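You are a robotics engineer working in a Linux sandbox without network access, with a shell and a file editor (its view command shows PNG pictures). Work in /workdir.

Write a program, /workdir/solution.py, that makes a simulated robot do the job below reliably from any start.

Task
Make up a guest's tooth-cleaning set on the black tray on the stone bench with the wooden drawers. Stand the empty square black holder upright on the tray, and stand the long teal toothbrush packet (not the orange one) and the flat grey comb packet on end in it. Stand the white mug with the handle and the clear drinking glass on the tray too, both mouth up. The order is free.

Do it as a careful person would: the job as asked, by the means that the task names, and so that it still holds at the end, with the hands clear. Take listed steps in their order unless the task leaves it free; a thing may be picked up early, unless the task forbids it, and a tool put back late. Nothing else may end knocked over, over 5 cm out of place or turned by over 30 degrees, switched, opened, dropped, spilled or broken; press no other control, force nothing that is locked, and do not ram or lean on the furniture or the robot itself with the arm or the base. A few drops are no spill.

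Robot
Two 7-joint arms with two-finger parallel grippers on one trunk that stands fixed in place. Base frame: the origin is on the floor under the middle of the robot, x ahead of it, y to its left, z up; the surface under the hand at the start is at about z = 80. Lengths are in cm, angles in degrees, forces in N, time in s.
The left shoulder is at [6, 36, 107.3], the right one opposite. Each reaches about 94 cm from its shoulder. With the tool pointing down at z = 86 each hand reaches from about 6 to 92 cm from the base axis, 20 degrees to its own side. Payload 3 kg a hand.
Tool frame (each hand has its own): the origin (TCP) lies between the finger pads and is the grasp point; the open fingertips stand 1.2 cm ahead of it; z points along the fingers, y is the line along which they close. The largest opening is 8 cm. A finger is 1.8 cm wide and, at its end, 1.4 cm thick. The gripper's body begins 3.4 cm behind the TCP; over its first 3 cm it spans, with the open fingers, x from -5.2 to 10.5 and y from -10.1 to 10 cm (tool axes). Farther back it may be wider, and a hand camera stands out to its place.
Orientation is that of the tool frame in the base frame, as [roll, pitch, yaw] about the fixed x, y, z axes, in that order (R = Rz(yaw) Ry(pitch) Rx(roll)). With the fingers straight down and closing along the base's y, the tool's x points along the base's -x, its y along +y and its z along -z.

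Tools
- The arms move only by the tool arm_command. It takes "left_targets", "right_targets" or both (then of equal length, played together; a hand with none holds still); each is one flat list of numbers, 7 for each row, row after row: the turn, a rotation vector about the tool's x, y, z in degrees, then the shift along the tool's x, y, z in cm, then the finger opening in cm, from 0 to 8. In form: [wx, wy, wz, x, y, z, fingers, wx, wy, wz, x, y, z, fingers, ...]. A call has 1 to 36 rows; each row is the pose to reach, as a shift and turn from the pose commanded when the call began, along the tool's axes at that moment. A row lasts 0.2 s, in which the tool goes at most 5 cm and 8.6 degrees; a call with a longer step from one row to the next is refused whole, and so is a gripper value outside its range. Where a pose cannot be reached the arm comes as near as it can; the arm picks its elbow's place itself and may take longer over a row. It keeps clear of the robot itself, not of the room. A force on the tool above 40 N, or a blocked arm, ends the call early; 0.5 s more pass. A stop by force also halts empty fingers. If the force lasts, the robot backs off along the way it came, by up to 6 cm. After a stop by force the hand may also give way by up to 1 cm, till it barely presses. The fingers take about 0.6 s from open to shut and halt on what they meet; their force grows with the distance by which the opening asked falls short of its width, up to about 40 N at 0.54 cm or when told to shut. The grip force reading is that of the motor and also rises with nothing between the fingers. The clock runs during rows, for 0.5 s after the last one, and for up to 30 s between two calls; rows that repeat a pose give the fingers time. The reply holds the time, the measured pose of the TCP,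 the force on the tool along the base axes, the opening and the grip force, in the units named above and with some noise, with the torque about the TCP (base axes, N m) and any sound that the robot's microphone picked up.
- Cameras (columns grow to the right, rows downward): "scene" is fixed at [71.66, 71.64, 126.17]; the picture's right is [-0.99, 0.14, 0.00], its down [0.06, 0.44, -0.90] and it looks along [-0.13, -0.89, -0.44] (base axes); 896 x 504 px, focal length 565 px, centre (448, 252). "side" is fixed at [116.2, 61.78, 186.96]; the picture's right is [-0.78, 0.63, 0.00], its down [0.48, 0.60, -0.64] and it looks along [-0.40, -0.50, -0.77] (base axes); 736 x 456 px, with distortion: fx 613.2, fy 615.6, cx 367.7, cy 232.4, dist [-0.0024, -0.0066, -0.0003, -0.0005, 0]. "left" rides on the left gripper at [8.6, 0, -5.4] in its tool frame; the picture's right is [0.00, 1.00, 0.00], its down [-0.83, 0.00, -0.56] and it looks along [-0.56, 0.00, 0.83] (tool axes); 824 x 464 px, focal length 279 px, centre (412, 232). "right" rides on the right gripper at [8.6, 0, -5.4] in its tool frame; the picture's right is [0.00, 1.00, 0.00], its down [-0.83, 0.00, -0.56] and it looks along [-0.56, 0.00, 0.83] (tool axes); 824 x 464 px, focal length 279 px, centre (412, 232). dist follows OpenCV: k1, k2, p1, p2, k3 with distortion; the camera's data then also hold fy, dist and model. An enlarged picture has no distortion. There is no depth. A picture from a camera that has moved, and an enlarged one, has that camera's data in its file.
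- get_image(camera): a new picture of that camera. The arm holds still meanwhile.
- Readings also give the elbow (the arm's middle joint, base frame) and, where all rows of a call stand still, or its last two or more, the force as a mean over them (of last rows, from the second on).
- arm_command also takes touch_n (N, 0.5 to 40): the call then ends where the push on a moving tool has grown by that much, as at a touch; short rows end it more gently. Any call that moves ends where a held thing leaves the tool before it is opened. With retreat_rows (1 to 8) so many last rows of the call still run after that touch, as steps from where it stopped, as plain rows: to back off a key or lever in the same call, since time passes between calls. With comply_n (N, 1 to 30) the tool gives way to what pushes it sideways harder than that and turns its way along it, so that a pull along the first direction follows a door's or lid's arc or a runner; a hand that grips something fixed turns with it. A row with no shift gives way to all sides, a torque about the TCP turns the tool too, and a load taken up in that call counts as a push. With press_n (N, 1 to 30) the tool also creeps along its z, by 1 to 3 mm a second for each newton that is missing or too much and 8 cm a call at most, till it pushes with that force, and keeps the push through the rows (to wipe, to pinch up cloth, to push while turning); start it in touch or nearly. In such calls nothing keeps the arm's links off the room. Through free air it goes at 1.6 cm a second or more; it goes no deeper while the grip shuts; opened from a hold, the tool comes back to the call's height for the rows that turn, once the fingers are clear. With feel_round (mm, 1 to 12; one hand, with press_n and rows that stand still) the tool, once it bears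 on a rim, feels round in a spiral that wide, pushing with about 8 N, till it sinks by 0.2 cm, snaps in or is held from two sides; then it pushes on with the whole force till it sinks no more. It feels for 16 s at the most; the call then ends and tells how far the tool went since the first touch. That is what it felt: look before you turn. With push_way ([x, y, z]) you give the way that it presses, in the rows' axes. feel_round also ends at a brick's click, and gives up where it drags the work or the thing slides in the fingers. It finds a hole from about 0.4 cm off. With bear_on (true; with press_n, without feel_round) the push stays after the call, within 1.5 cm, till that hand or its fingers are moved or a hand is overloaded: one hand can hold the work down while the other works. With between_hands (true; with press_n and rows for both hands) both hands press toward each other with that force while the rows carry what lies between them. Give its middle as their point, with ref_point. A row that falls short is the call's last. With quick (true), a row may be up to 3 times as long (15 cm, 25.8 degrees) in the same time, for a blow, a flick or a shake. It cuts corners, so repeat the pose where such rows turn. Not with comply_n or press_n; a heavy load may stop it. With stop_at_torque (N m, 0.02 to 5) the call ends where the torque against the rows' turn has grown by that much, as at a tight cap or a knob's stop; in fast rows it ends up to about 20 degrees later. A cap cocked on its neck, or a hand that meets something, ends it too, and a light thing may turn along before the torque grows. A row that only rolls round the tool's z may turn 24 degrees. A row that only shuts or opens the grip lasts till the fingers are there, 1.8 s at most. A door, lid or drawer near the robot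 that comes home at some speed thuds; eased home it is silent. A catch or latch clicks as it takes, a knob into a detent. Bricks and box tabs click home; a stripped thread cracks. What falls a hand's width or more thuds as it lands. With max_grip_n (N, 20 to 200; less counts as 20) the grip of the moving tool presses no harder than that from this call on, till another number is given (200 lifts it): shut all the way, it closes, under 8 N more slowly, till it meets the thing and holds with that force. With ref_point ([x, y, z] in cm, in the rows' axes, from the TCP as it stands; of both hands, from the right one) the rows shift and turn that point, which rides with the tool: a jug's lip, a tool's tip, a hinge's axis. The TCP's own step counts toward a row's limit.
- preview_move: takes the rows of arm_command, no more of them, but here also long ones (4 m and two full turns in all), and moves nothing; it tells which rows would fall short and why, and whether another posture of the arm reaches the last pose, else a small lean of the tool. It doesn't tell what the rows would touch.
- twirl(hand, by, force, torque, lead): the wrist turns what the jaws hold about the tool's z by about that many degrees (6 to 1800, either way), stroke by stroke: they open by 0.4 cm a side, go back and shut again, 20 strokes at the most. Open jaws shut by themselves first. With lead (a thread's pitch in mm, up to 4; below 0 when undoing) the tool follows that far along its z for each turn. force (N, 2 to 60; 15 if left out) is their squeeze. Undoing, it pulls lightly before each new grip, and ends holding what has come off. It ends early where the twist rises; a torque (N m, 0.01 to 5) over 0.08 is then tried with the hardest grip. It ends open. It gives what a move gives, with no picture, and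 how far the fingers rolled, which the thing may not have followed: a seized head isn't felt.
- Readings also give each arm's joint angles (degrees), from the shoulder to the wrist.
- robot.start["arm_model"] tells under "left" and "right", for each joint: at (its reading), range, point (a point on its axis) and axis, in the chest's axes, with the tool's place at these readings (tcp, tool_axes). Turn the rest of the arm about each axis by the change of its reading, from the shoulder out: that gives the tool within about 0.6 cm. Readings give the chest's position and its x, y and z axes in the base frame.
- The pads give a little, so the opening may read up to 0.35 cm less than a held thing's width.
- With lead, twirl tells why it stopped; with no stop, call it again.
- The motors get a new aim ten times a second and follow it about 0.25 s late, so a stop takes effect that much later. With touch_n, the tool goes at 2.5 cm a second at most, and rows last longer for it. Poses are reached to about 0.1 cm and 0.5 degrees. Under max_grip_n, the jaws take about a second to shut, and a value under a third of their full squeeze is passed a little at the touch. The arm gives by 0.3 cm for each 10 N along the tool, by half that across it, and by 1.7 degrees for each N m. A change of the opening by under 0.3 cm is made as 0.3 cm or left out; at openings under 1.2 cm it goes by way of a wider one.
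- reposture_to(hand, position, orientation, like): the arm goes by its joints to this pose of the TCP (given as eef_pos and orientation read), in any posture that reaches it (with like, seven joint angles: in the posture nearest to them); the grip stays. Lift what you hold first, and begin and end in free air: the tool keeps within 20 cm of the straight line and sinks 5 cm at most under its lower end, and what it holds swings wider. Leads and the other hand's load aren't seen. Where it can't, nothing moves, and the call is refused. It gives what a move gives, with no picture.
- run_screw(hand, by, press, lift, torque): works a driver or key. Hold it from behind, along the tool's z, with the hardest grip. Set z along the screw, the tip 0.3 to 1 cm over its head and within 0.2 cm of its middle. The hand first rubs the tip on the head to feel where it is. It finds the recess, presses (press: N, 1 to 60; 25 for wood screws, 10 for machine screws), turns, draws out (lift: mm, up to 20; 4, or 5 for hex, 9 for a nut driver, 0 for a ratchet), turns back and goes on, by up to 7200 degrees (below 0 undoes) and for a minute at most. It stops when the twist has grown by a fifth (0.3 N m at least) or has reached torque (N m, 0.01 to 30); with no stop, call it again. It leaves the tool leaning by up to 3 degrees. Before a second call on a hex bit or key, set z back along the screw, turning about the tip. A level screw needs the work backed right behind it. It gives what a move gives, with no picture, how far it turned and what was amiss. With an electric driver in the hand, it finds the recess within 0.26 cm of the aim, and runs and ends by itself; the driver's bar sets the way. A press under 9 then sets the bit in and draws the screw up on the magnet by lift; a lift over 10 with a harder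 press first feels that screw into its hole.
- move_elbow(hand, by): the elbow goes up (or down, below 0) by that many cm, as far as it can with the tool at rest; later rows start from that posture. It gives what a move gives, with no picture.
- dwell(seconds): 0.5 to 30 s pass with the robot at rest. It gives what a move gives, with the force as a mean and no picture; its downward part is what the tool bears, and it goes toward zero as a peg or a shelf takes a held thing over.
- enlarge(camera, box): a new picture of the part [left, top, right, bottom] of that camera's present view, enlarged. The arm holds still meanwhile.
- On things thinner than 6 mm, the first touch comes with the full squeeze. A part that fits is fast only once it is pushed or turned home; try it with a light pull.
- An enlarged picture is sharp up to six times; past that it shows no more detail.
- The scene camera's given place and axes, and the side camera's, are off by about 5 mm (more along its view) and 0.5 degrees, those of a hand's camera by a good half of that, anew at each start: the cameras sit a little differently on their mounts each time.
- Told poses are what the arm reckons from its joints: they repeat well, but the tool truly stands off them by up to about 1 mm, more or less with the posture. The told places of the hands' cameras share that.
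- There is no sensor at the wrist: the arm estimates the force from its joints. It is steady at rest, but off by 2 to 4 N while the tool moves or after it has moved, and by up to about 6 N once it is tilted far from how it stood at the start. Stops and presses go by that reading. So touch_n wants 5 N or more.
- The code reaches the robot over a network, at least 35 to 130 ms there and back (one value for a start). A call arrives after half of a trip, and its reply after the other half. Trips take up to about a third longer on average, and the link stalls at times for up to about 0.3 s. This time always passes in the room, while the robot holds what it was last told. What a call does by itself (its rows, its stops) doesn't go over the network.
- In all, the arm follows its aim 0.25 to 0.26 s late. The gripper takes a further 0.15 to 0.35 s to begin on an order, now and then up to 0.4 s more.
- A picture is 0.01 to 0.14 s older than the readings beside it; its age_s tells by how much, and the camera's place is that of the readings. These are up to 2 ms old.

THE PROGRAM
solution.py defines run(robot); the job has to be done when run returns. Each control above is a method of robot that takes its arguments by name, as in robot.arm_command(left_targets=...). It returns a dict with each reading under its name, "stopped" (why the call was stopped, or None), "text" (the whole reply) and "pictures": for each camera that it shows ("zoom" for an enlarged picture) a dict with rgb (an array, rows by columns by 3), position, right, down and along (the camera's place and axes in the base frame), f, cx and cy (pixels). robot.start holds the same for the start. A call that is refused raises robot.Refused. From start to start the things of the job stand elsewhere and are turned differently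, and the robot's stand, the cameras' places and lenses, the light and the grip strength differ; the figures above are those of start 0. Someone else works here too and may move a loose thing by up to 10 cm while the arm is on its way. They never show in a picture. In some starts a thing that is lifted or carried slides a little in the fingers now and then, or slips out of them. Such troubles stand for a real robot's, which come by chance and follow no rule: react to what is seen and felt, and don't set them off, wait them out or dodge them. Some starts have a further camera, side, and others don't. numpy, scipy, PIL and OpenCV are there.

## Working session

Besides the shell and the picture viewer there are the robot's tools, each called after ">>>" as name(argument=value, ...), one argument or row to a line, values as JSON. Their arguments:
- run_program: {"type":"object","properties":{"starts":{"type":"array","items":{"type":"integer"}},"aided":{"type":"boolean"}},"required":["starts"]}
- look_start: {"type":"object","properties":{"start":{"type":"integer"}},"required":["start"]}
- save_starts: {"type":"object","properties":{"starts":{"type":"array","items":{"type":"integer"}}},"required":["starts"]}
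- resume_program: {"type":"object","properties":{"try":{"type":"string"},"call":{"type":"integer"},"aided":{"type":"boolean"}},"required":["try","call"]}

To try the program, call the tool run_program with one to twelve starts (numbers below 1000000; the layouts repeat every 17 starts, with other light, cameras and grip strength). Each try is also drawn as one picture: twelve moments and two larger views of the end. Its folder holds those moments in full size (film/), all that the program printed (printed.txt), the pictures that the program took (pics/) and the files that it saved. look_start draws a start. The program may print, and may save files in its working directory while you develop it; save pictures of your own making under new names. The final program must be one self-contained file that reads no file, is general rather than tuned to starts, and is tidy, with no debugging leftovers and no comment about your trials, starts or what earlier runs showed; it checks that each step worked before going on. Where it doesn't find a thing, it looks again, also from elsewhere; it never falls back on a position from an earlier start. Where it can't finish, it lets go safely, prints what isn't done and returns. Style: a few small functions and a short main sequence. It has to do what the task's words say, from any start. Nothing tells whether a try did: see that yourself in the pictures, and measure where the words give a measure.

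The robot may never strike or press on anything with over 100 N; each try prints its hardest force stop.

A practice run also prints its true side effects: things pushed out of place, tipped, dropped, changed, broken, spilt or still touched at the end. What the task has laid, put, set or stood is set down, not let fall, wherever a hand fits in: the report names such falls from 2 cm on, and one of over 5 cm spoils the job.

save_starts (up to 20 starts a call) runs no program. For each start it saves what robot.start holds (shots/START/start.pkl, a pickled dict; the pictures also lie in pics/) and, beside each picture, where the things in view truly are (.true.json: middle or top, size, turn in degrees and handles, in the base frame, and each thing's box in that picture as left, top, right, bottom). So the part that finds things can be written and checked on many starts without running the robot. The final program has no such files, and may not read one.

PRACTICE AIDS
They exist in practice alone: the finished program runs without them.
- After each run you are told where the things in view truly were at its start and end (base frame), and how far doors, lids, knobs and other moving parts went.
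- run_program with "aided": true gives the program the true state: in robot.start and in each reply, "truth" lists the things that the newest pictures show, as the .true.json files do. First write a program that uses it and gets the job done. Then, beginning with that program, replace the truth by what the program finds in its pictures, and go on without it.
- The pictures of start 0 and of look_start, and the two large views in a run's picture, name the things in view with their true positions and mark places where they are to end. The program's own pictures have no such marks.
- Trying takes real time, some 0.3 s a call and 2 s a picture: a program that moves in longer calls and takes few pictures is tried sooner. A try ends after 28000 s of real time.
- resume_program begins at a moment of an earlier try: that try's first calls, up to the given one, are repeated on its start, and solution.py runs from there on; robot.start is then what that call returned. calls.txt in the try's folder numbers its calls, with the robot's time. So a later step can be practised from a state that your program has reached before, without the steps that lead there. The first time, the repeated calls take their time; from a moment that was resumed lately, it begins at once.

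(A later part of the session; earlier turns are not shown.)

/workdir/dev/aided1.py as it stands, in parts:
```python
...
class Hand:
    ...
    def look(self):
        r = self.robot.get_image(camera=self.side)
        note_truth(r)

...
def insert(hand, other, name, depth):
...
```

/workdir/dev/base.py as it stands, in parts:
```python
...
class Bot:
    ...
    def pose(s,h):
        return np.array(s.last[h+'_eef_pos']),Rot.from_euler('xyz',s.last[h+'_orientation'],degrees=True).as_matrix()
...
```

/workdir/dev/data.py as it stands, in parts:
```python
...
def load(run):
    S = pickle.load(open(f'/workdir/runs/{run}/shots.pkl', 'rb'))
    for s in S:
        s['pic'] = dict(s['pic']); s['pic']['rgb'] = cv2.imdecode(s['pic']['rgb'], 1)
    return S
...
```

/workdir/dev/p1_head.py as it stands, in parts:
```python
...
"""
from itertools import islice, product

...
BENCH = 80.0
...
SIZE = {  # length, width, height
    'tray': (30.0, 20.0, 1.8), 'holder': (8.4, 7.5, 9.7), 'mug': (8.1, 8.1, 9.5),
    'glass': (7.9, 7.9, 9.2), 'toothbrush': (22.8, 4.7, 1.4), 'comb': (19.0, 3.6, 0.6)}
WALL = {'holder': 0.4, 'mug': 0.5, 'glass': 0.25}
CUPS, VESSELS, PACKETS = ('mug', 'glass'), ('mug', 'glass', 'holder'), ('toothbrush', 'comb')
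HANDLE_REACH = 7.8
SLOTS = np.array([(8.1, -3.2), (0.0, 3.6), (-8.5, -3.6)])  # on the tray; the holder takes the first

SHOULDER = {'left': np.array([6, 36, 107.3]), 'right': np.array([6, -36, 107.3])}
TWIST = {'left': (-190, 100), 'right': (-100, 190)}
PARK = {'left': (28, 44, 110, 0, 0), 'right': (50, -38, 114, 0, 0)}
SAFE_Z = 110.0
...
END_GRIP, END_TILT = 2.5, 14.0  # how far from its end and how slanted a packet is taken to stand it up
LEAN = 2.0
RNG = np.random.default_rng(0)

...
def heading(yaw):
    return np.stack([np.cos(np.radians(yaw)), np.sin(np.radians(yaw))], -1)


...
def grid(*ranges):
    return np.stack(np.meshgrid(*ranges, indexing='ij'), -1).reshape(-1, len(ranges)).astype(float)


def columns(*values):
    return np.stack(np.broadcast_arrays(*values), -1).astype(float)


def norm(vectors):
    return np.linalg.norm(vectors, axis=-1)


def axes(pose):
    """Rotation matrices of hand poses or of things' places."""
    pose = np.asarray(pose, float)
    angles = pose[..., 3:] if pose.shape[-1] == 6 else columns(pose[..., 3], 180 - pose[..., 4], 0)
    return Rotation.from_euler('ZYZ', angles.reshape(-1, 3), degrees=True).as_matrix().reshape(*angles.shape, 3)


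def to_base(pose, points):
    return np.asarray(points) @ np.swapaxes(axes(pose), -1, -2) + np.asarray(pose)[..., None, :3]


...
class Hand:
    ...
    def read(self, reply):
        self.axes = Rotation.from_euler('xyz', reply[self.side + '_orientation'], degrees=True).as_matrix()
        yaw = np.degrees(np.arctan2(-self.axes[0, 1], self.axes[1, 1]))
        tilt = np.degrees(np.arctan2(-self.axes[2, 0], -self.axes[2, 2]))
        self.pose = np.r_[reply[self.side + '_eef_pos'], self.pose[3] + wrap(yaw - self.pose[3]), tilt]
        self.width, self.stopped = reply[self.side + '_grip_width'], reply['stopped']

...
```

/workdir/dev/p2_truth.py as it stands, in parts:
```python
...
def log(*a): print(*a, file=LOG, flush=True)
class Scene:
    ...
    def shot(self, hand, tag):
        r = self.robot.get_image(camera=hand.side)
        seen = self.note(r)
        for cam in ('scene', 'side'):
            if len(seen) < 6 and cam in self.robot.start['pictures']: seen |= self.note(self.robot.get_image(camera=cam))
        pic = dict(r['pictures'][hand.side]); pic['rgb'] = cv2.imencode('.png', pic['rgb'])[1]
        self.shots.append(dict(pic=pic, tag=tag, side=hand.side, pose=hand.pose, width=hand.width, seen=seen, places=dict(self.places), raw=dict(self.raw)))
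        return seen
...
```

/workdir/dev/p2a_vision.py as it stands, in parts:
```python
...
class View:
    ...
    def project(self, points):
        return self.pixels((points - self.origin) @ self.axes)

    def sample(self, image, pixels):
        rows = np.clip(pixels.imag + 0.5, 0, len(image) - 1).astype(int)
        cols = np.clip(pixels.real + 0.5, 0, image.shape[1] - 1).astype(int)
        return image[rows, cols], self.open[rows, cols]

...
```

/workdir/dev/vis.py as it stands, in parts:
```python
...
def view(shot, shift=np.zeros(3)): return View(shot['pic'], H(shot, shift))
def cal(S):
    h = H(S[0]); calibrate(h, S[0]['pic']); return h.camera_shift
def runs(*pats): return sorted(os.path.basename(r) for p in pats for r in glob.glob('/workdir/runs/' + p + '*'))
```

```bash
cd /workdir/dev; cat ev_held.py; echo -----; cat ev_global.py; echo -----; cat vis.py; echo -----; cat data.py; echo ----; cat show.py; ls /workdir/runs; ls /workdir/runs/012*; cat harness.py
```

```text
exec(open('/workdir/dev/vis.py').read())
def held(views, pose, name, blur):
    length = SIZE[name][0]
    slant, along, across = grid(END_TILT + np.arange(-15, 30, 0.5), np.arange(-1.5, 1.6, 0.25), np.arange(0.2, 1.9, 0.2)).T
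    c, s = heading(slant).T
    direction = columns(-c, 0, s)
    middle = direction * (length / 2 - END_GRIP + along)[:, None] + columns(s, 0, c) * across[:, None]
    scores = match(views, name, columns(*to_base(pose, middle).T, pose[3], slant - pose[4], 0), blur)
    i = scores.argmax(); tips = middle + direction * length / 2
    other = scores[abs((tips - tips[i]) @ [s[i], 0, c[i]]) > 1].max()
    return tips[i], slant[i], along[i], across[i], scores[i], other
tiles=[]
for run in runs(*sys.argv[1:]):
    S=load(run); sh=cal(S)
    for i,s in enumerate(S):
        tag,name=(s['tag'].split()+[''])[:2]
        if name in PACKETS and s['side']=='right' and s['pose'][4]<-60 and s['width']<SIZE[name][1]+.3 and (tag=='held' or run<'007' and s['pose'][4]>-77 and s['pose'][4]<-75) and name in s['seen']:
            t=s['raw'][name]; rel=(np.array(t['centre'])-s['pose'][:3])@axes(s['pose'])
            tilt=t['tilt']; best=None
            for sl in (s['pose'][4]+tilt, s['pose'][4]+180-tilt):
                d=np.array([-np.cos(np.radians(sl)),0,np.sin(np.radians(sl))]); g=rel-d*(SIZE[name][0]/2-END_GRIP)
                if best is None or abs(g[2]-0.9)<best[0]: best=(abs(g[2]-0.9),sl,rel+d*SIZE[name][0]/2,d)
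            v=view(s,sh); o=[]
            for blur in (2.5,1):
                tip,sl,al,ac,sc,other=held([v],s['pose'],name,blur)
                n=np.array([best[3][2],0,-best[3][0]])
                o.append(f'err {(tip-best[2])@n:5.2f} {(tip-best[2])@best[3]:5.2f} sl {sl-best[1]:5.1f} sc {sc:.2f}/{other:.2f}')
            print(run[-2:],i,name[:2],*o,sep=' | ')
-----
exec(open('/workdir/dev/vis.py').read())
acc={}
YS={'tray':6,'holder':15,'mug':360,'glass':360,'toothbrush':6,'comb':6}
for run in runs(*sys.argv[1:]):
    S=load(run); idx=[i for i,s in enumerate(S) if s['tag']=='survey'][::3]; sh=cal(S)
    for k in (0,3):
        if k>=len(idx): continue
        i=idx[k]; V=[view(s,sh) for s in S[i:i+3]]; pl=S[i+2]['places']; cross={}
        for name in SIZE:
            t=time.time()
            st=1 if name in CUPS else 1.5; g=grid(np.arange(50,92,st),np.arange(-72,45,st),np.arange(0,180,YS[name]))
            floor=0.4 if pl[name][2]-SIZE[name][2]/2>80.25 else 0
            spread=np.array([.8,.8,0,{'mug':20,'glass':0,'holder':10}.get(name,4),0,0])
            P,sc=search(V,name,resting(name,*g.T,floor),spread)
            if name in ('mug','holder'):
                T=P[:,None]+grid([0],[0],[0],np.arange(0,360,15 if name=='mug' else 90),[0],[0])
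                P,sc=refine(V,name,T[range(len(P)),match(V,name,T,2.5).argmax(1)],spread/3)
            d=norm(P[:,:2]-pl[name][:2]); good=d<1.2; far=d>(6 if name in PACKETS else 2.5)
            if name in CUPS:
                o=norm(P[:,:2]-pl['mug' if name=='glass' else 'glass'][:2])<2.5; far&=~o; cross[name]=(sc[good].max() if good.any() else 0)-(sc[o].max() if o.any() else 0)
            tb=sc[good].max() if good.any() else 0; fb=sc[far].max() if far.any() else 0
            j=np.where(far|(d>1.2)&(name in CUPS),-9,sc).argmax()
            e=wrap(P[j,3]-pl[name][3],360 if name=='mug' else 180)*(name!='glass')
            acc.setdefault((name,k),[]).append((tb,fb,tb-fb,d[j],abs(e),time.time()-t))
            if tb<fb+0.08 or abs(e)>8 or d[j]>.6: print(run,k,name,round(tb,2),round(fb,2),P[j][:4],pl[name][:4])
        acc.setdefault(('cross',k),[]).append((sum(cross.values()),cross['mug'],cross['glass'],0,0,0))
for key,v in acc.items():
    v=np.array(v); print(key,'true',np.percentile(v[:,0],[0,50]),'false',np.percentile(v[:,1],[50,100]),'margin',v[:,2].min().round(2),'err',np.percentile(v[:,3],[50,100]),'yaw',np.percentile(v[:,4],[50,100]),'t',v[:,5].mean().round(2))
-----
import sys, os, time; sys.path.insert(0, '/workdir/dev')
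from data import *
exec(open('/workdir/dev/p1_head.py').read()); exec(open('/workdir/dev/p2a_vision.py').read())
np.set_printoptions(precision=2, suppress=True, linewidth=200)
class H:
    def __init__(s, shot, shift=np.zeros(3)): s.pose, s.width, s.axes, s.camera_shift = shot['pose'], shot['width'], axes(shot['pose']), shift
def view(shot, shift=np.zeros(3)): return View(shot['pic'], H(shot, shift))
def cal(S):
    h = H(S[0]); calibrate(h, S[0]['pic']); return h.camera_shift
def runs(*pats): return sorted(os.path.basename(r) for p in pats for r in glob.glob('/workdir/runs/' + p + '*'))
-----
import pickle, glob, cv2, numpy as np
def load(run):
    S = pickle.load(open(f'/workdir/runs/{run}/shots.pkl', 'rb'))
    for s in S:
        s['pic'] = dict(s['pic']); s['pic']['rgb'] = cv2.imdecode(s['pic']['rgb'], 1)
    return S
def proj(pic, P):
    q = (np.asarray(P, float) - pic['position']) @ np.array([pic['right'], pic['down'], pic['along']]).T
    return q[..., :2] / q[..., 2:] * pic['f'] + (pic['cx'], pic['cy'])
----
import sys,pickle,cv2,numpy as np
run=sys.argv[1]; idx=[int(i) for i in sys.argv[2:]]
S=pickle.load(open(f'/workdir/runs/{run}/shots.pkl','rb'))
if not idx:
    print([(i,s['tag']) for i,s in enumerate(S) if s['tag']!='survey']); sys.exit()
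ims=[]
for i in idx:
    im=cv2.imdecode(S[i]['pic']['rgb'],1)[...,::-1].copy()
    im=cv2.resize(im,(800,450),interpolation=cv2.INTER_AREA)
    cv2.putText(im,f"{i} {S[i]['tag']}",(5,20),0,0.6,(0,255,255),1); ims.append(im)
while len(ims)%2: ims.append(ims[0]*0)
cv2.imwrite('/tmp/v.png',np.vstack([np.hstack(ims[i:i+2]) for i in range(0,len(ims),2)]))
002_start3
003_start3
004_start0
004_start1
004_start2
004_start4
004_start5
004_start6
004_start7
004_start8
005_start17
005_start19
005_start29
006_start17
006_start19
006_start29
007_start19
008_start19
009_start19
010_start19
011_start19
012_start34
012_start35
012_start36
012_start37
012_start38
012_start39
012_start40
012_start41
012_start42
/workdir/runs/012_start34:
calls.txt
film
film.png
log.txt
pics
printed.txt
shots.pkl
solution.py

/workdir/runs/012_start35:
calls.txt
film
film.png
log.txt
pics
printed.txt
shots.pkl
solution.py

/workdir/runs/012_start36:
calls.txt
film
film.png
log.txt
pics
printed.txt
shots.pkl
solution.py

/workdir/runs/012_start37:
calls.txt
film
film.png
log.txt
pics
printed.txt
shots.pkl
solution.py

/workdir/runs/012_start38:
calls.txt
film
film.png
log.txt
pics
printed.txt
shots.pkl
solution.py

/workdir/runs/012_start39:
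calls.txt
film
film.png
log.txt
pics
printed.txt
shots.pkl
solution.py

/workdir/runs/012_start40:
calls.txt
film
film.png
log.txt
pics
printed.txt
shots.pkl
solution.py

/workdir/runs/012_start41:
calls.txt
film
film.png
log.txt
pics
printed.txt
shots.pkl
solution.py

/workdir/runs/012_start42:
calls.txt
film
film.png
log.txt
pics
printed.txt
shots.pkl
solution.py
"""Offline planner test: ideal execution on true layouts and random ones."""
import sys, json, time, glob, pickle
sys.path.insert(0, '/workdir/dev')
src = open('/workdir/dev/p1_head.py').read() + open('/workdir/dev/p2_truth.py').read().replace("LOG = open('log.txt', 'w')", "LOG = sys.stdout") + open('/workdir/dev/p3_plan.py').read()
exec(src)
class H:
    def __init__(s, side): s.side = side
def layout(k):
    sc = Scene.__new__(Scene); sc.places, sc.raw, sc.standing = {}, {}, set()
    for f in glob.glob(f'/workdir/shots/{k}/pics/*.true.json'):
        d = json.load(open(f)); sc.note({'truth': d if isinstance(d, list) else d.get('things', [])})
    hx, hy = {0: (5, 0)}.get(k, (0, None))
    sc.front = 58 if sc.places['toothbrush'][0] > 71 else 53
    sc.yoff = 5 * round((sc.places['toothbrush'][1] - 24) / 5) + 24
    return sc
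def shuffle(sc, rng, amount):
    for name in rng.permutation(list(sc.places))[:amount]:
        old = sc.places[name]
        for _ in range(200):
            p = old.copy(); p[:2] += rng.uniform(3, 10) * heading(rng.uniform(0, 360)); p[3] += rng.uniform(-180, 180) * (amount > 1)
            pts = to_base(p, footprint(name))
            room = np.min([d for d, top in sc.distances(pts, name)] + [sc.clutter(pts)])
            edge = pts[:, 0].min() - sc.front if name != 'tray' else p[0] - sc.front - 10
            if room > 1.2 and edge > 0 and p[1] > sc.yoff - 76: sc.places[name] = p; break
def play(sc, verbose=False):
    hands = {s: H(s) for s in SHOULDER}
    sc.slots = choose_slots(sc); seq = []
    for _ in range(14):
        left = sc.left_to_do()
        if not left: return True, seq
        move = next_move(sc, hands, [n for n in left if n in VESSELS] or left)
        if not move: return False, seq + ['NO ' + ','.join(left)]
        step, hand, name, plan = move
        if step is carry: sc.places[name] = plan[2]; seq.append(f'{name[:2]}{hand.side[0].upper()}' + ('^' if plan[1][0, 2] - SIZE[name][2] / 2 > 86 else ''))
        else: sc.places[name] = np.r_[sc.places['holder'][:2], 92, 0, 0, 0]; sc.standing.add(name); seq.append(name[:2] + '!' + str(int(plan[2][-1][3])))
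    return False, seq
if __name__ == '__main__':
    amount, count = int(sys.argv[1]), int(sys.argv[2])
    bad = 0; t = time.time()
    for i in range(count):
        sc = layout(i % 17); shuffle(sc, np.random.default_rng(i), amount)
        ok, seq = play(sc)
        bad += not ok
        if not ok or amount == 0: print(i, ok, ' '.join(seq), {n[:2]: p[[0, 1, 3]].round().astype(int).tolist() for n, p in sc.places.items()} if not ok else '', flush=True)
    print('bad', bad, 'of', count, f'{(time.time() - t) / count:.1f}s each')
```

```bash
cd /workdir/dev; python3 show.py 012_start36; python3 show.py 012_start35
```

```text
[(3, 'confirm mug'), (4, 'confirm mug'), (5, 'glance mug'), (9, 'confirm glass'), (10, 'confirm glass'), (11, 'glance glass'), (15, 'confirm holder'), (16, 'confirm holder'), (17, 'glance holder'), (21, 'confirm toothbrush'), (22, 'confirm toothbrush'), (23, 'glance toothbrush'), (27, 'confirm toothbrush'), (28, 'confirm toothbrush'), (29, 'held toothbrush'), (30, 'held toothbrush'), (31, 'glance toothbrush'), (32, 'glance toothbrush'), (33, 'glance toothbrush'), (37, 'confirm comb'), (38, 'confirm comb'), (39, 'glance comb'), (43, 'confirm comb'), (44, 'confirm comb'), (45, 'held comb'), (46, 'held comb'), (47, 'glance comb'), (48, 'glance comb'), (49, 'glance comb')]
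[(3, 'confirm mug'), (4, 'confirm mug'), (5, 'glance mug'), (9, 'confirm glass'), (10, 'confirm glass'), (11, 'glance glass'), (15, 'confirm holder'), (16, 'confirm holder'), (17, 'glance holder'), (21, 'confirm toothbrush'), (22, 'confirm toothbrush'), (23, 'glance toothbrush'), (27, 'confirm toothbrush'), (28, 'confirm toothbrush'), (29, 'held toothbrush'), (30, 'held toothbrush'), (31, 'glance toothbrush'), (32, 'glance toothbrush'), (33, 'glance toothbrush'), (37, 'confirm comb'), (38, 'confirm comb'), (39, 'held comb'), (40, 'held comb'), (41, 'glance comb'), (42, 'glance comb'), (43, 'glance comb')]
```

```bash
cd /workdir/dev; python3 show.py 012_start36 29 30 45 46 48 49
```

```text
(no output)
```

View /tmp/v.png

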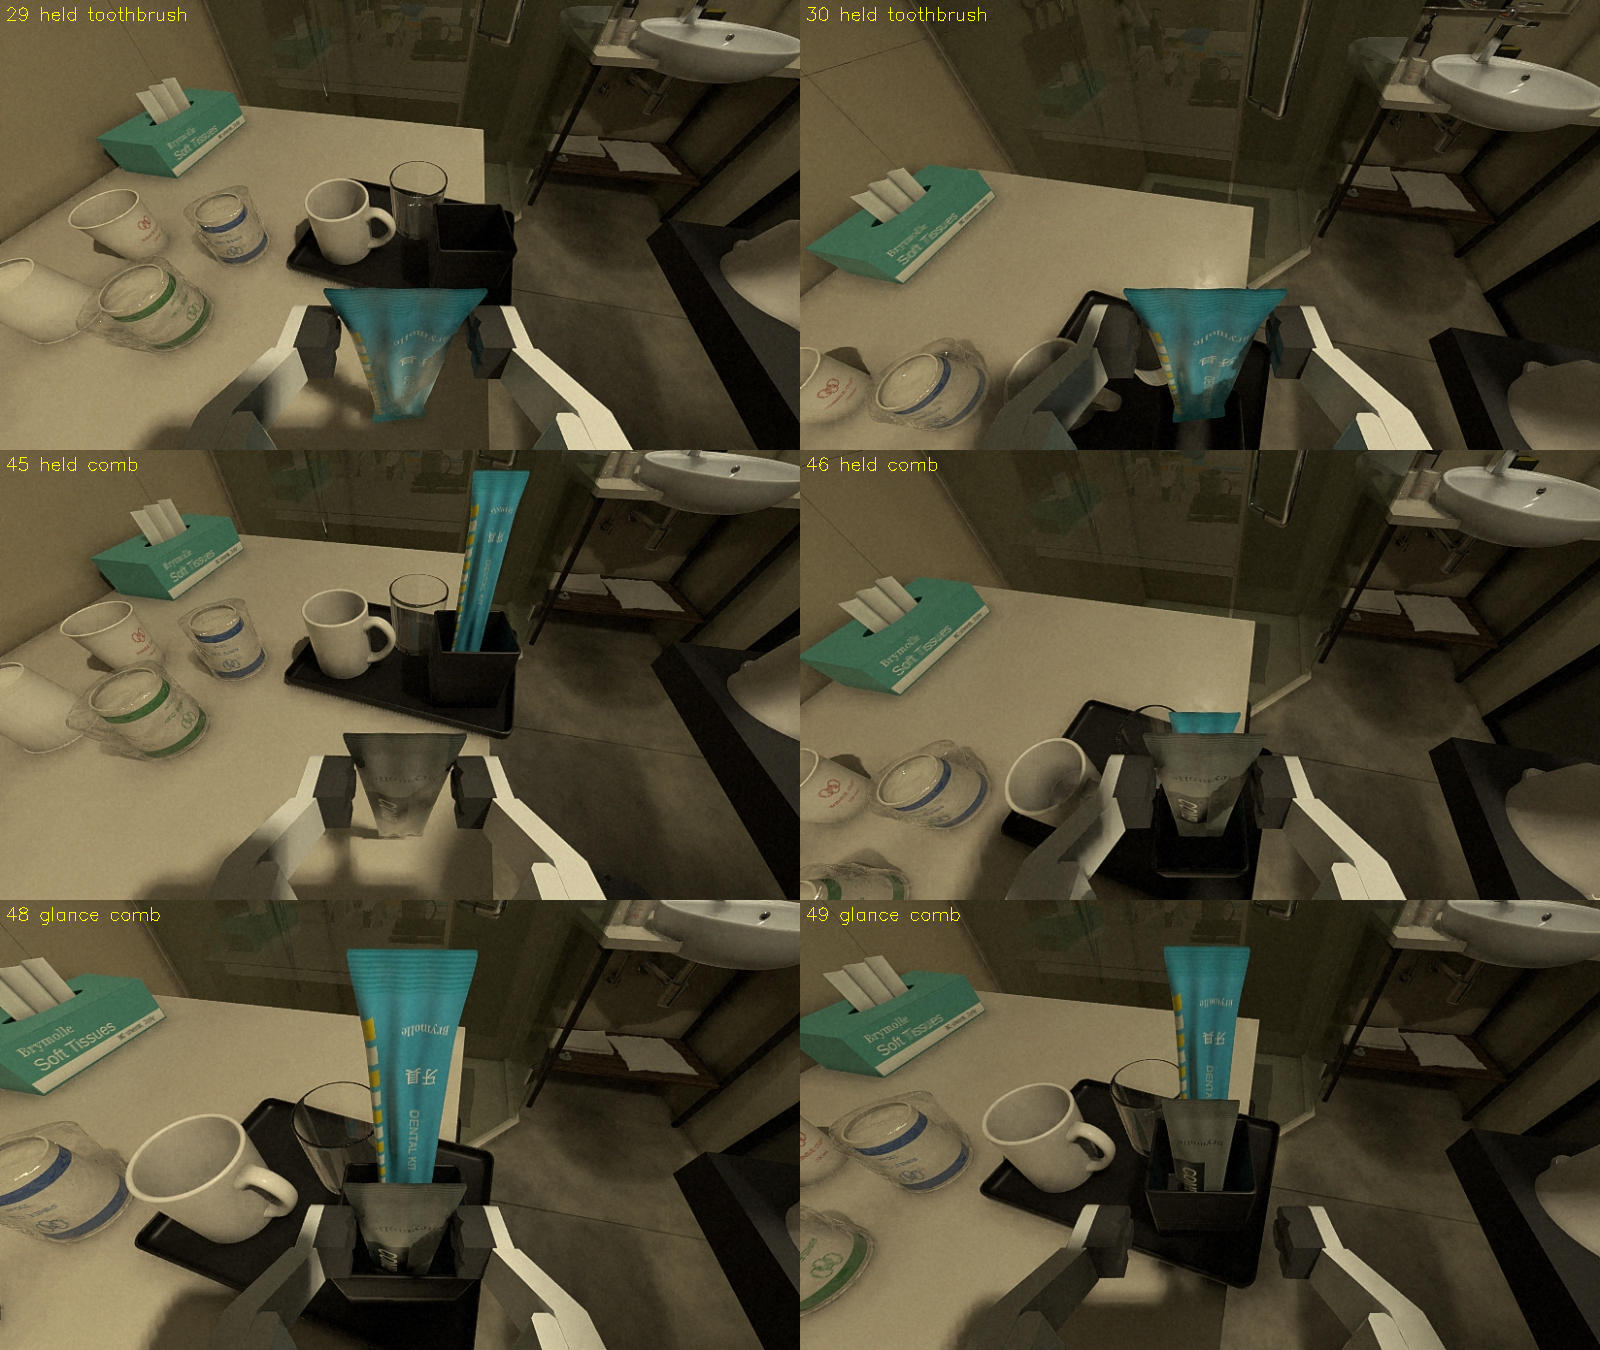

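```bash
cd /workdir/dev; cat > crop_held.py <<'E'
exec(open('/workdir/dev/vis.py').read())
tiles=[]
for run in runs(*sys.argv[1:]):
    S=load(run)
    for i,s in enumerate(S):
        tag,name=(s['tag'].split()+[''])[:2]
        if name in PACKETS and s['side']=='right' and s['pose'][4]<-60 and s['width']<SIZE[name][1]+.3 and (tag=='held' or run<'007' and s['pose'][4]>-77 and s['pose'][4]<-75):
            im=s['pic']['rgb'][280:464,312:512].astype(float); im=(255*(im/np.percentile(s['pic']['rgb'],98)).clip(0,1)**0.7).astype(np.uint8)[...,::-1].copy()
            cv2.putText(im,f"{run[-2:]} {i}",(2,12),0,0.45,(0,255,255),1); tiles.append(im)
while len(tiles)%8: tiles.append(tiles[0]*0)
cv2.imwrite('/tmp/v.png',np.vstack([np.hstack(tiles[i:i+8]) for i in range(0,len(tiles),8)]))
E
python3 crop_held.py 006 012
```

```text
(no output)
```

View /tmp/v.png

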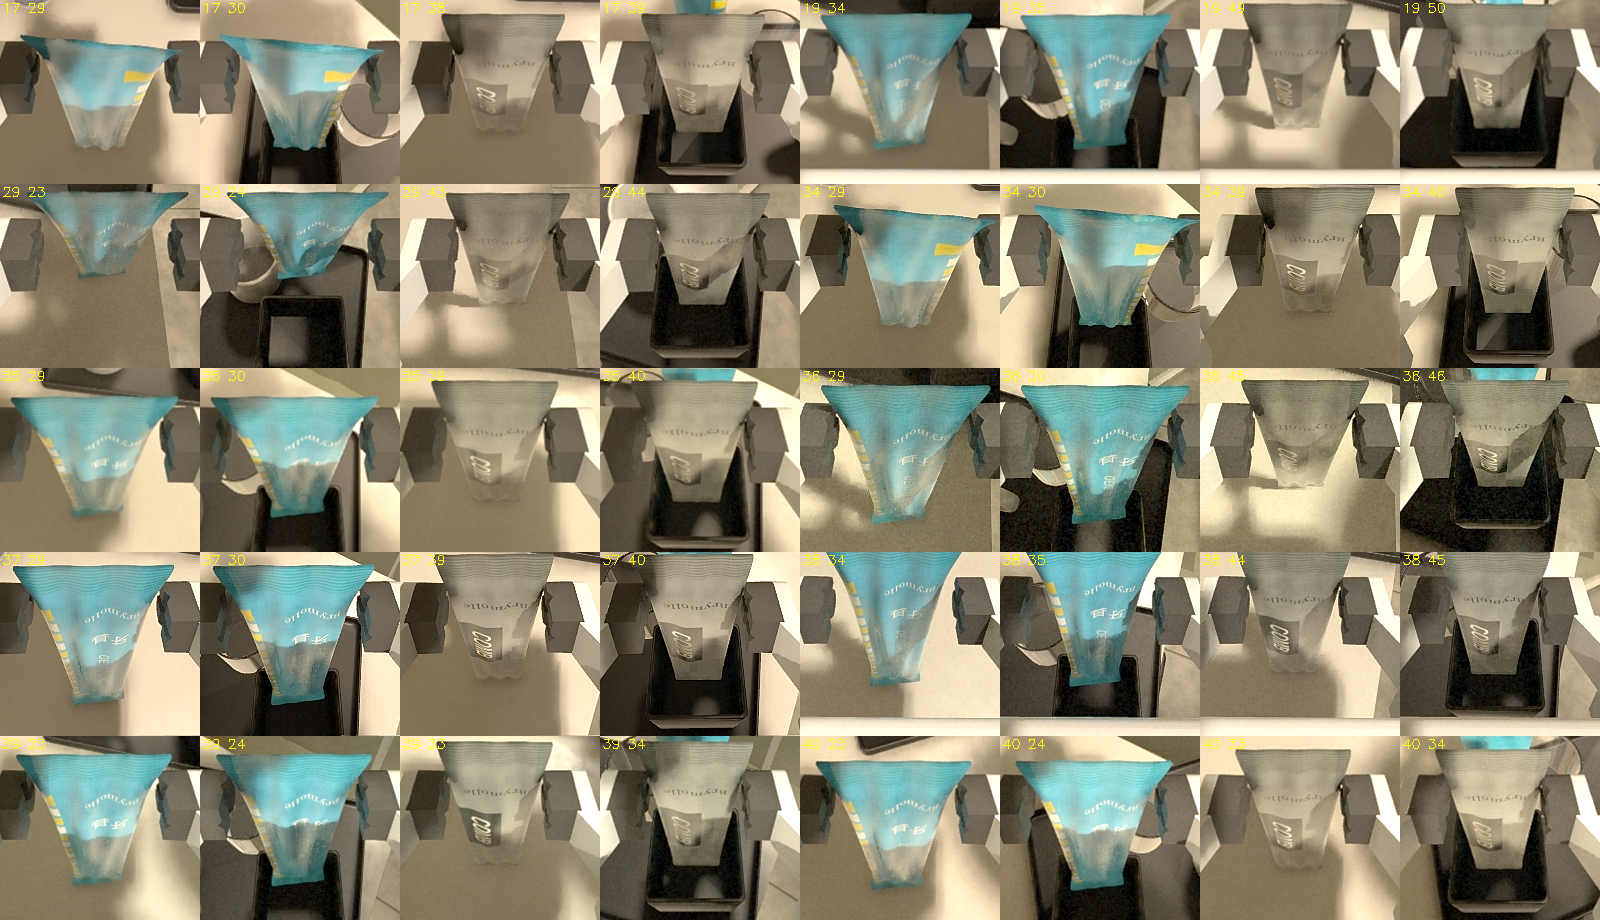

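```bash
cd /workdir/dev; cat > ev_held.py <<'E'
exec(open('/workdir/dev/vis.py').read())
def tip_at(name, slant):
    c, s = np.moveaxis(heading(slant), -1, 0)
    return columns(-c, 0, s) * (SIZE[name][0] - END_GRIP) + (0.2, 0, 1.3 - SIZE[name][2] / 2)
def profile(v, pose, name):
    slants = END_TILT + np.arange(-9, 22, 0.25)
    pts = tip_at(name, slants)[:, None] + grid([0], np.linspace(-0.4, 0.4, 17) * SIZE[name][1], [0])
    col, _ = v.sample(v.colours, v.project(to_base(pose, pts)))
    return slants, col
tiles=[]
for run in runs(*sys.argv[1:]):
    S=load(run); sh=cal(S); prev=None
    for i,s in enumerate(S):
        tag,name=(s['tag'].split()+[''])[:2]
        if name in PACKETS and s['side']=='right' and s['pose'][4]<-60 and s['width']<SIZE[name][1]+.3 and (tag=='held' or run<'007' and s['pose'][4]>-77 and s['pose'][4]<-75):
            second = prev==i-1; prev=i
            if not second: continue
            t=s['raw'][name]; rel=(np.array(t['centre'])-s['pose'][:3])@axes(s['pose'])
            tilt=t['tilt']; best=None
            for sl in (s['pose'][4]+tilt, s['pose'][4]+180-tilt):
                d=np.array([-np.cos(np.radians(sl)),0,np.sin(np.radians(sl))]); g=rel-d*(SIZE[name][0]/2-END_GRIP)
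                if best is None or abs(g[2]-0.9)<best[0]: best=(abs(g[2]-0.9),sl,rel+d*SIZE[name][0]/2,d,g)
            v=view(s,sh); slants,col=profile(v,s['pose'],name)
            L=np.percentile(col[...,0],75,axis=1); G=np.percentile(col[...,1],75,axis=1)
            k=norm(tip_at(name,slants)-best[2]).argmin()
            im=np.full((150,320,3),255,np.uint8)
            for y in range(0,4): cv2.line(im,(0,15+35*y),(320,15+35*y),(220,220,220))
            cv2.line(im,(int(k*2.5),0),(int(k*2.5),150),(0,0,255))
            for val,c in ((15-35*L,(0,0,0)),(120-100*G,(0,160,0))): cv2.polylines(im,[np.c_[np.arange(len(L))*2.5,val].astype(np.int32)],False,c)
            cv2.putText(im,f"{run[-2:]} {name[:2]} {name in s['seen']} {best[4].round(1)}",(100,145),0,0.4,(200,0,0),1); tiles.append(im)
while len(tiles)%4: tiles.append(tiles[0]*0)
cv2.imwrite('/tmp/v.png',np.vstack([np.hstack(tiles[i:i+4]) for i in range(0,len(tiles),4)]))
E
python3 ev_held.py 006 012
```

```text
(no output)
```

View /tmp/v.png

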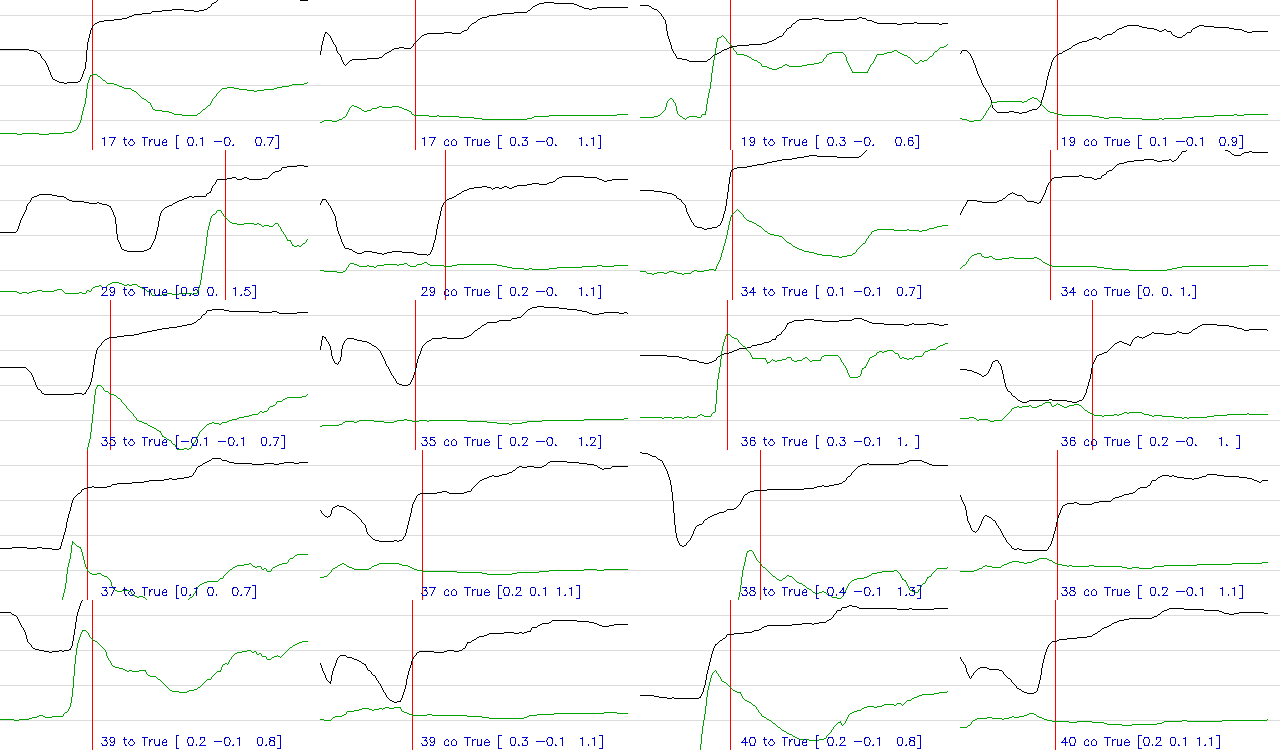

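```bash
cd /workdir/dev; cp p2a_vision.py p2a_vision_old.py; cp p1_head.py p1_head_old.py; cp p3_plan.py p3_plan_old.py
cat > p2a_vision.py <<'E'
# ---------------------------------------------------------------- seeing

def edge(start, end, count, seen_from=(0, 0, 0), radius=0.0):
    """Samples of a straight edge, or of a tube's outline: point, direction, the side it shows on, radius."""
    points = np.linspace(start, end, 2 * count + 1)[1::2]
    return [(*point, *np.subtract(end, start), *seen_from, radius) for point in points]


def cup_outline(name):
    top, rim, foot = SIZE[name][2] / 2, (SIZE[name][0] - WALL[name]) / 2, SIZE[name][0] / 2 - 0.3
    rows = []
    for side, (c, s) in product((1, -1), heading(np.arange(0, 360, 20))):
        rows += [(rim * c, rim * s, top, -s, c, 0, 0, 0, 0, side * WALL[name] * 0.45)]
        rows += [(foot * c, foot * s, 0.4 - top, -s, c, 0, *np.array([c, s, 0]) * (name == 'mug'), 0)] * (side > 0)
    for side in (1, -1):
        rows += edge((0, 0, -top), (0, 0, 0), 4, radius=side * (foot + 0.1))
        rows += edge((0, 0, 0), (0, 0, top), 4, radius=side * (foot + 0.25))
        for c, s in heading(np.arange(-100, 101, 25)) if name == 'mug' else []:
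            rows += [(5.3 + 1.85 * c, 0, 0.8 + 2.6 * s, -1.85 * s, 0, 2.6 * c, 0, 0, 0, side * 0.62)]
    return rows


def box_outline(name):
    length, width, height = SIZE[name]
    top = 0 if name in PACKETS else height / 2
    width = width - 0.45 if name == 'toothbrush' else width
    corners, rows = np.array([(1, -1), (1, 1), (-1, 1), (-1, -1)]) * (length / 2, width / 2), []
    for a, b in zip(corners, np.roll(corners, -1, 0)):
        rows += edge((*a, top), (*b, top), 12 if name == 'tray' else 8)
        if name == 'holder':
            rows += edge((*a, 0.25 - top), (*b, 0.25 - top), 4, (*(a + b), 0)) + edge((*a, -top), (*a, top), 4, (*a, 4))
    return rows


def pads_outline():
    """The open fingers' black pads, in the tool frame."""
    corners = np.array([(0.87, 4.25, 0.89), (0.87, 5.02, 0.89), (0.87, 5.02, -0.6),
                        (0.87, 4.9, -0.6), (-0.87, 4.9, -0.64), (-0.87, 4.2, -0.64)])
    return [row for side, i in product((1, -1), (0, 1, 3, 4)) for row in edge(*corners[i:i + 2] * (1, side, 1), 8)]


def model(name, beyond=-np.inf):
    """A thing's outline, points inside it and its colour; of a packet also just the part beyond some x."""
    outline = np.array(cup_outline(name) if name in CUPS else box_outline(name))
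    core = grid(np.linspace(-0.42, 0.42, 5), [-0.25, 0.25], [-0.25, 0.25]) * SIZE[name]
    return Model(outline[outline[:, 0] > beyond], core[core[:, 0] > beyond], COLOUR.get(name))


class View:
    """A picture of a hand's camera, as edge directions and as colours relative to the bench's."""

    def __init__(self, picture, hand):
        self.origin = picture['position'] + hand.axes @ hand.camera_shift
        self.axes = np.array([picture[key] for key in ('right', 'down', 'along')]).T
        self.focal, self.centre = picture['f'], picture['cx'] + 1j * picture['cy']
        tone = cv2.GaussianBlur(np.log(picture['rgb'].astype(np.float32) + 8), (0, 0), 0.8)
        slope = ((cv2.Sobel(tone, -1, 1, 0) + 1j * cv2.Sobel(tone, -1, 0, 1)) ** 2).sum(-1)
        strength = abs(slope) + 1e-9
        crest = cv2.morphologyEx(strength, cv2.MORPH_TOPHAT, np.ones((7, 7)))
        edges = slope / strength * crest / (cv2.dilate(strength, np.ones((5, 5))) + 6 * np.median(strength))
        self.edges = {blur: ndimage.gaussian_filter(edges, blur) * np.hypot(1, blur) for blur in set(BLURS)}
        self.open = np.zeros(tone.shape[:2], np.uint8)
        self.open[1:int(picture['cy'] + 0.75 * self.focal), 1:-1] = 1
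        finger = np.vstack([grid([-1.0, 1.0], [-0.1, 1.5], [1.1]), grid([-1.4, 1.4], [0.6, 3.2], [-3.4])])
        for side in (1, -1):
            corners = self.project(to_base(hand.pose, (finger + (0, hand.width / 2, 0)) * (1, side, 1)))
            cv2.fillConvexPoly(self.open, cv2.convexHull(columns(corners.real, corners.imag).astype(np.int32)), 0)
        if hand.bench_tone is None:
            bench, shown = self.sample(tone, self.project(grid(np.arange(58, 85), np.arange(-50, 50), [BENCH])))
            self.bench_tone = np.median(bench[shown * bench[:, 1] >= np.median(bench[shown > 0, 1])], 0)
        else:
            self.bench_tone = hand.bench_tone
        red, green, blue = np.moveaxis(tone - self.bench_tone, -1, 0)
        self.colours = cv2.GaussianBlur(np.dstack([green, green - red, blue - green]), (0, 0), 1.5)

    def pixels(self, rays):
        return self.centre + self.focal * (rays[..., 0] + 1j * rays[..., 1]) / np.maximum(rays[..., 2], 0.1)

    def project(self, points):
        return self.pixels((points - self.origin) @ self.axes)

    def sample(self, image, pixels):
        rows = np.clip(pixels.imag + 0.5, 0, len(image) - 1).astype(int)
        cols = np.clip(pixels.real + 0.5, 0, image.shape[1] - 1).astype(int)
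        return image[rows, cols], self.open[rows, cols]

    def edge_fit(self, outline, places, blur):
        """How well the picture's edges run along the outline at these places, and how much of it shows."""
        turn = np.swapaxes(axes(places), -1, -2) @ self.axes
        rays, along = outline[:, :3] @ turn + (places[..., None, :3] - self.origin) @ self.axes, outline[:, 3:6] @ turn
        facing = ((outline[:, 6:9] @ turn) * rays).sum(-1) <= 0
        aside = np.cross(along, rays)
        rays += aside * (outline[:, 9] / norm(aside))[..., None]
        pixels = self.pixels(rays)
        direction = self.pixels(rays + 0.001 * along) - pixels + 1e-9
        found, shown = self.sample(self.edges[blur], pixels)
        agreement = -(found * direction.conj() / direction).real
        return np.array([(agreement * shown * facing).mean(-1), (shown * facing).mean(-1)])

    def colour_fit(self, points, colour, tolerance):
        seen, shown = self.sample(self.colours, self.project(points))
        likeness = 1 / (1 + norm((seen - colour) / tolerance) ** 4)
        return np.array([(likeness * shown).mean(-1), shown.mean(-1)])

    def bare(self, points):
        """Where the plain top of the bench shows."""
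        busy, _ = self.sample(cv2.GaussianBlur(abs(self.edges[1]), (0, 0), 4), self.project(points))
        return (self.colour_fit(points[..., None, :], *COLOUR['bench'])[0] > 0.5) & (busy < 0.06)


def pooled(fits):
    total, shown = sum(fits)
    return total / (shown + 0.15)


def colour_match(views, thing, places):
    if thing.colour is None:
        return np.ones(places.shape[:-1])
    points = to_base(places, thing.core)
    return pooled(view.colour_fit(points, *thing.colour) for view in views)


def match(views, thing, places, blur):
    edges = pooled(view.edge_fit(thing.outline, places, blur) for view in views)
    return edges * (0.25 + 0.75 * colour_match(views, thing, places))


def refine(views, thing, places, spread):
    """Climb from each place to the best match near it; returns the places and their matches."""
    for blur, scale in zip(BLURS, (1, 0.6, 0.4, 0.25, 0.15, 0.1, 0.05)):
        trials = places[:, None] + RNG.normal(size=(len(places), 40, 6)) * spread * scale
        trials[:, 0] = places
        scores = match(views, thing, trials, blur)
        places = trials[range(len(places)), scores.argmax(1)]
    return places, scores.max(1)


def likeliest(views, thing, places, apart=2.5):
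    """A few of the places, well apart, that match best at a coarse look."""
    places = places[np.argsort(-colour_match(views, thing, places))[:4000]]
    scores, chosen = match(views, thing, places, BLURS[0]), []
    for _ in range(6):
        chosen.append(places[scores.argmax()])
        scores[norm(places[:, :3] - chosen[-1][:3]) < apart] = -1
    return np.array(chosen)


def camera_shift(hand, picture):
    """How far the camera sits from its told place, judging by where it sees the open fingers."""
    view, pads = View(picture, hand), Model(np.array(pads_outline()), None, None)
    view.open[:] = 1
    tool = np.r_[hand.pose[:4], 180 - hand.pose[4], 0]
    places = likeliest([view], pads, tool + grid(*[np.arange(-0.9, 1, 0.15)] * 3, [0], [0], [0]), apart=0.25)
    places, scores = refine([view], pads, places, np.array([0.12, 0.12, 0.12, 0, 0, 0]))
    return hand.camera_shift + (tool - places[scores.argmax()])[:3] @ hand.axes


def tip_at(name, slant):
    """Where in the tool frame the far end of a packet is that hangs in the fingers at that slant."""
    along, across = np.moveaxis((SIZE[name][0] - END_GRIP) * heading(slant), -1, 0)
    return columns(-along, 0, across + 1.3 - SIZE[name][2] / 2)


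def hanging_slant(view, hand, name):
    """The held packet's slant, from where it ends against the black holder under it; or None."""
    slants = END_TILT + np.arange(-12, 26, 0.25)
    strips = tip_at(name, slants)[:, None] + grid([0], np.linspace(-0.35, 0.35, 15) * SIZE[name][1], [0])
    colours, _ = view.sample(view.colours, view.project(to_base(hand.pose, strips)))
    signal = colours @ ((0, 2, 0) if name == 'toothbrush' else (1, 0, 0))
    steps = [(signal[i + 2:i + 12].min(0) - signal[i - 5:i - 1].max(0)).mean() for i in range(5, len(slants) - 12)]
    return slants[5 + np.argmax(steps)] if max(steps) > 0.3 else None

E
python3 - <<'E'
s=open('/workdir/dev/p1_head.py').read()
s=s.replace("from itertools import islice, product","from collections import namedtuple\nfrom itertools import combinations, islice, product")
s=s.replace("HANDLE_REACH = 7.8\n","""HANDLE_REACH = 7.8
COLOUR = {  # log brightness, green over red and blue over green, relative to the bench; and the tolerances
    'tray': ((-2.0, -0.03, 0), (1.0, 0.3, 0.3)), 'holder': ((-3.0, 0, 0.1), (1.3, 1, 1)),
    'toothbrush': ((-0.5, 0.6, 0.2), (1.5, 0.4, 0.2)), 'comb': ((-0.6, 0.08, 0), (1.0, 0.06, 0.15)),
    'mug': ((-0.2, 0, 0), (1.2, 0.15, 0.2)), 'bench': ((0, -0.02, -0.02), (0.7, 0.12, 0.16))}
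""")
s=s.replace("RNG = np","BLURS = (6, 6, 2.5, 2.5, 1, 1, 1)  # pixels, from a coarse to a fine look\nModel = namedtuple('Model', 'outline core colour')\nRNG = np")
open('/workdir/dev/p1_head.py','w').write(s)
E
cat > vis.py <<'E'
import sys, os, time; sys.path.insert(0, '/workdir/dev')
from data import *
exec(open('/workdir/dev/p1_head.py').read()); exec(open('/workdir/dev/p2a_vision.py').read())
np.set_printoptions(precision=2, suppress=True, linewidth=200)
class H:
    def __init__(s, shot, shift=np.zeros(3), tone=None): s.pose, s.width, s.axes, s.camera_shift, s.bench_tone = shot['pose'], shot['width'], axes(shot['pose']), shift, tone
def view(shot, shift=np.zeros(3), tone=None): return View(shot['pic'], H(shot, shift, tone))
def cal(S): return camera_shift(H(S[0]), S[0]['pic'])
def runs(*pats): return sorted(os.path.basename(r) for p in pats for r in glob.glob('/workdir/runs/' + p + '*'))
E
cat > ev_held.py <<'E'
exec(open('/workdir/dev/vis.py').read())
for run in runs(*sys.argv[1:]):
    S=load(run); sh=cal(S); prev=None; o=[]
    for i,s in enumerate(S):
        tag,name=(s['tag'].split()+[''])[:2]
        if name in PACKETS and s['side']=='right' and s['pose'][4]<-60 and s['width']<SIZE[name][1]+.3 and (tag=='held' or run<'007' and s['pose'][4]>-77 and s['pose'][4]<-75):
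            second = prev==i-1; prev=i
            if not second: continue
            t=s['raw'][name]; rel=(np.array(t['centre'])-s['pose'][:3])@axes(s['pose'])
            tilt=t['tilt']; best=None
            for sl in (s['pose'][4]+tilt, s['pose'][4]+180-tilt):
                d=np.array([-np.cos(np.radians(sl)),0,np.sin(np.radians(sl))]); g=rel-d*(SIZE[name][0]/2-END_GRIP)
                if best is None or abs(g[2]-0.9)<best[0]: best=(abs(g[2]-0.9),sl,rel+d*SIZE[name][0]/2,d,g)
            sl=hanging_slant(view(s,sh),H(s),name)
            o.append(f'{name[:2]} true {best[1]:.1f} est {sl} tip err {(tip_at(name,sl or 14)-best[2])}')
    tones=np.array([view(s,sh).bench_tone for s in S if s['tag']=='survey'])
    print(run,*o,'tone sd',tones[:,1].std().round(2),(tones[:,1]-tones[:,0]).std().round(3),sep=' | ')
E
python3 ev_held.py 006 012
```

```text
006_start17 | to true 14.0 est 13.5 tip err [-0.18  0.01 -0.31] | co true 14.0 est 14.75 tip err [-0.22  0.03  0.08] | tone sd | 0.05 | 0.003
006_start19 | to true 14.0 est 12.5 tip err [-0.38  0.01 -0.52] | co true 15.3 est 14.0 tip err [-0.2   0.08 -0.24] | tone sd | 0.05 | 0.003
006_start29 | to true 24.9 est 26.0 tip err [-0.29 -0.01 -0.5 ] | co true 17.1 est 17.25 tip err [-0.2   0.   -0.08] | tone sd | 0.05 | 0.001
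012_start34 | to true 14.1 est 13.5 tip err [-0.15  0.11 -0.31] | co true 14.0 est 13.75 tip err [-0.04 -0.05 -0.11] | tone sd | 0.07 | 0.003
012_start35 | to true 15.8 est 14.25 tip err [-0.04  0.07 -0.67] | co true 13.9 est 15.0 tip err [-0.1   0.04  0.14] | tone sd | 0.05 | 0.005
012_start36 | to true 12.8 est 13.0 tip err [-0.29  0.1  -0.3 ] | co true 18.4 est 18.25 tip err [-0.19  0.01 -0.03] | tone sd | 0.05 | 0.003
012_start37 | to true 13.7 est 11.75 tip err [-0.26 -0.05 -0.76] | co true 14.9 est 14.25 tip err [-0.28 -0.07 -0.3 ] | tone sd | 0.05 | 0.004
012_start38 | to true 14.8 est 15.25 tip err [-0.35  0.05 -0.56] | co true 14.6 est 14.75 tip err [-0.2   0.08 -0.03] | tone sd | 0.04 | 0.004
012_start39 | to true 13.8 est 12.5 tip err [-0.29  0.15 -0.61] | co true 13.8 est 14.25 tip err [-0.29  0.12  0.05] | tone sd | 0.06 | 0.005
012_start40 | to true 13.5 est 11.75 tip err [-0.3   0.07 -0.78] | co true 14.1 est 13.75 tip err [-0.23 -0.08 -0.21] | tone sd | 0.07 | 0.008
012_start41 | tone sd | 0.07 | 0.003
012_start42 | tone sd | 0.05 | 0.005
```

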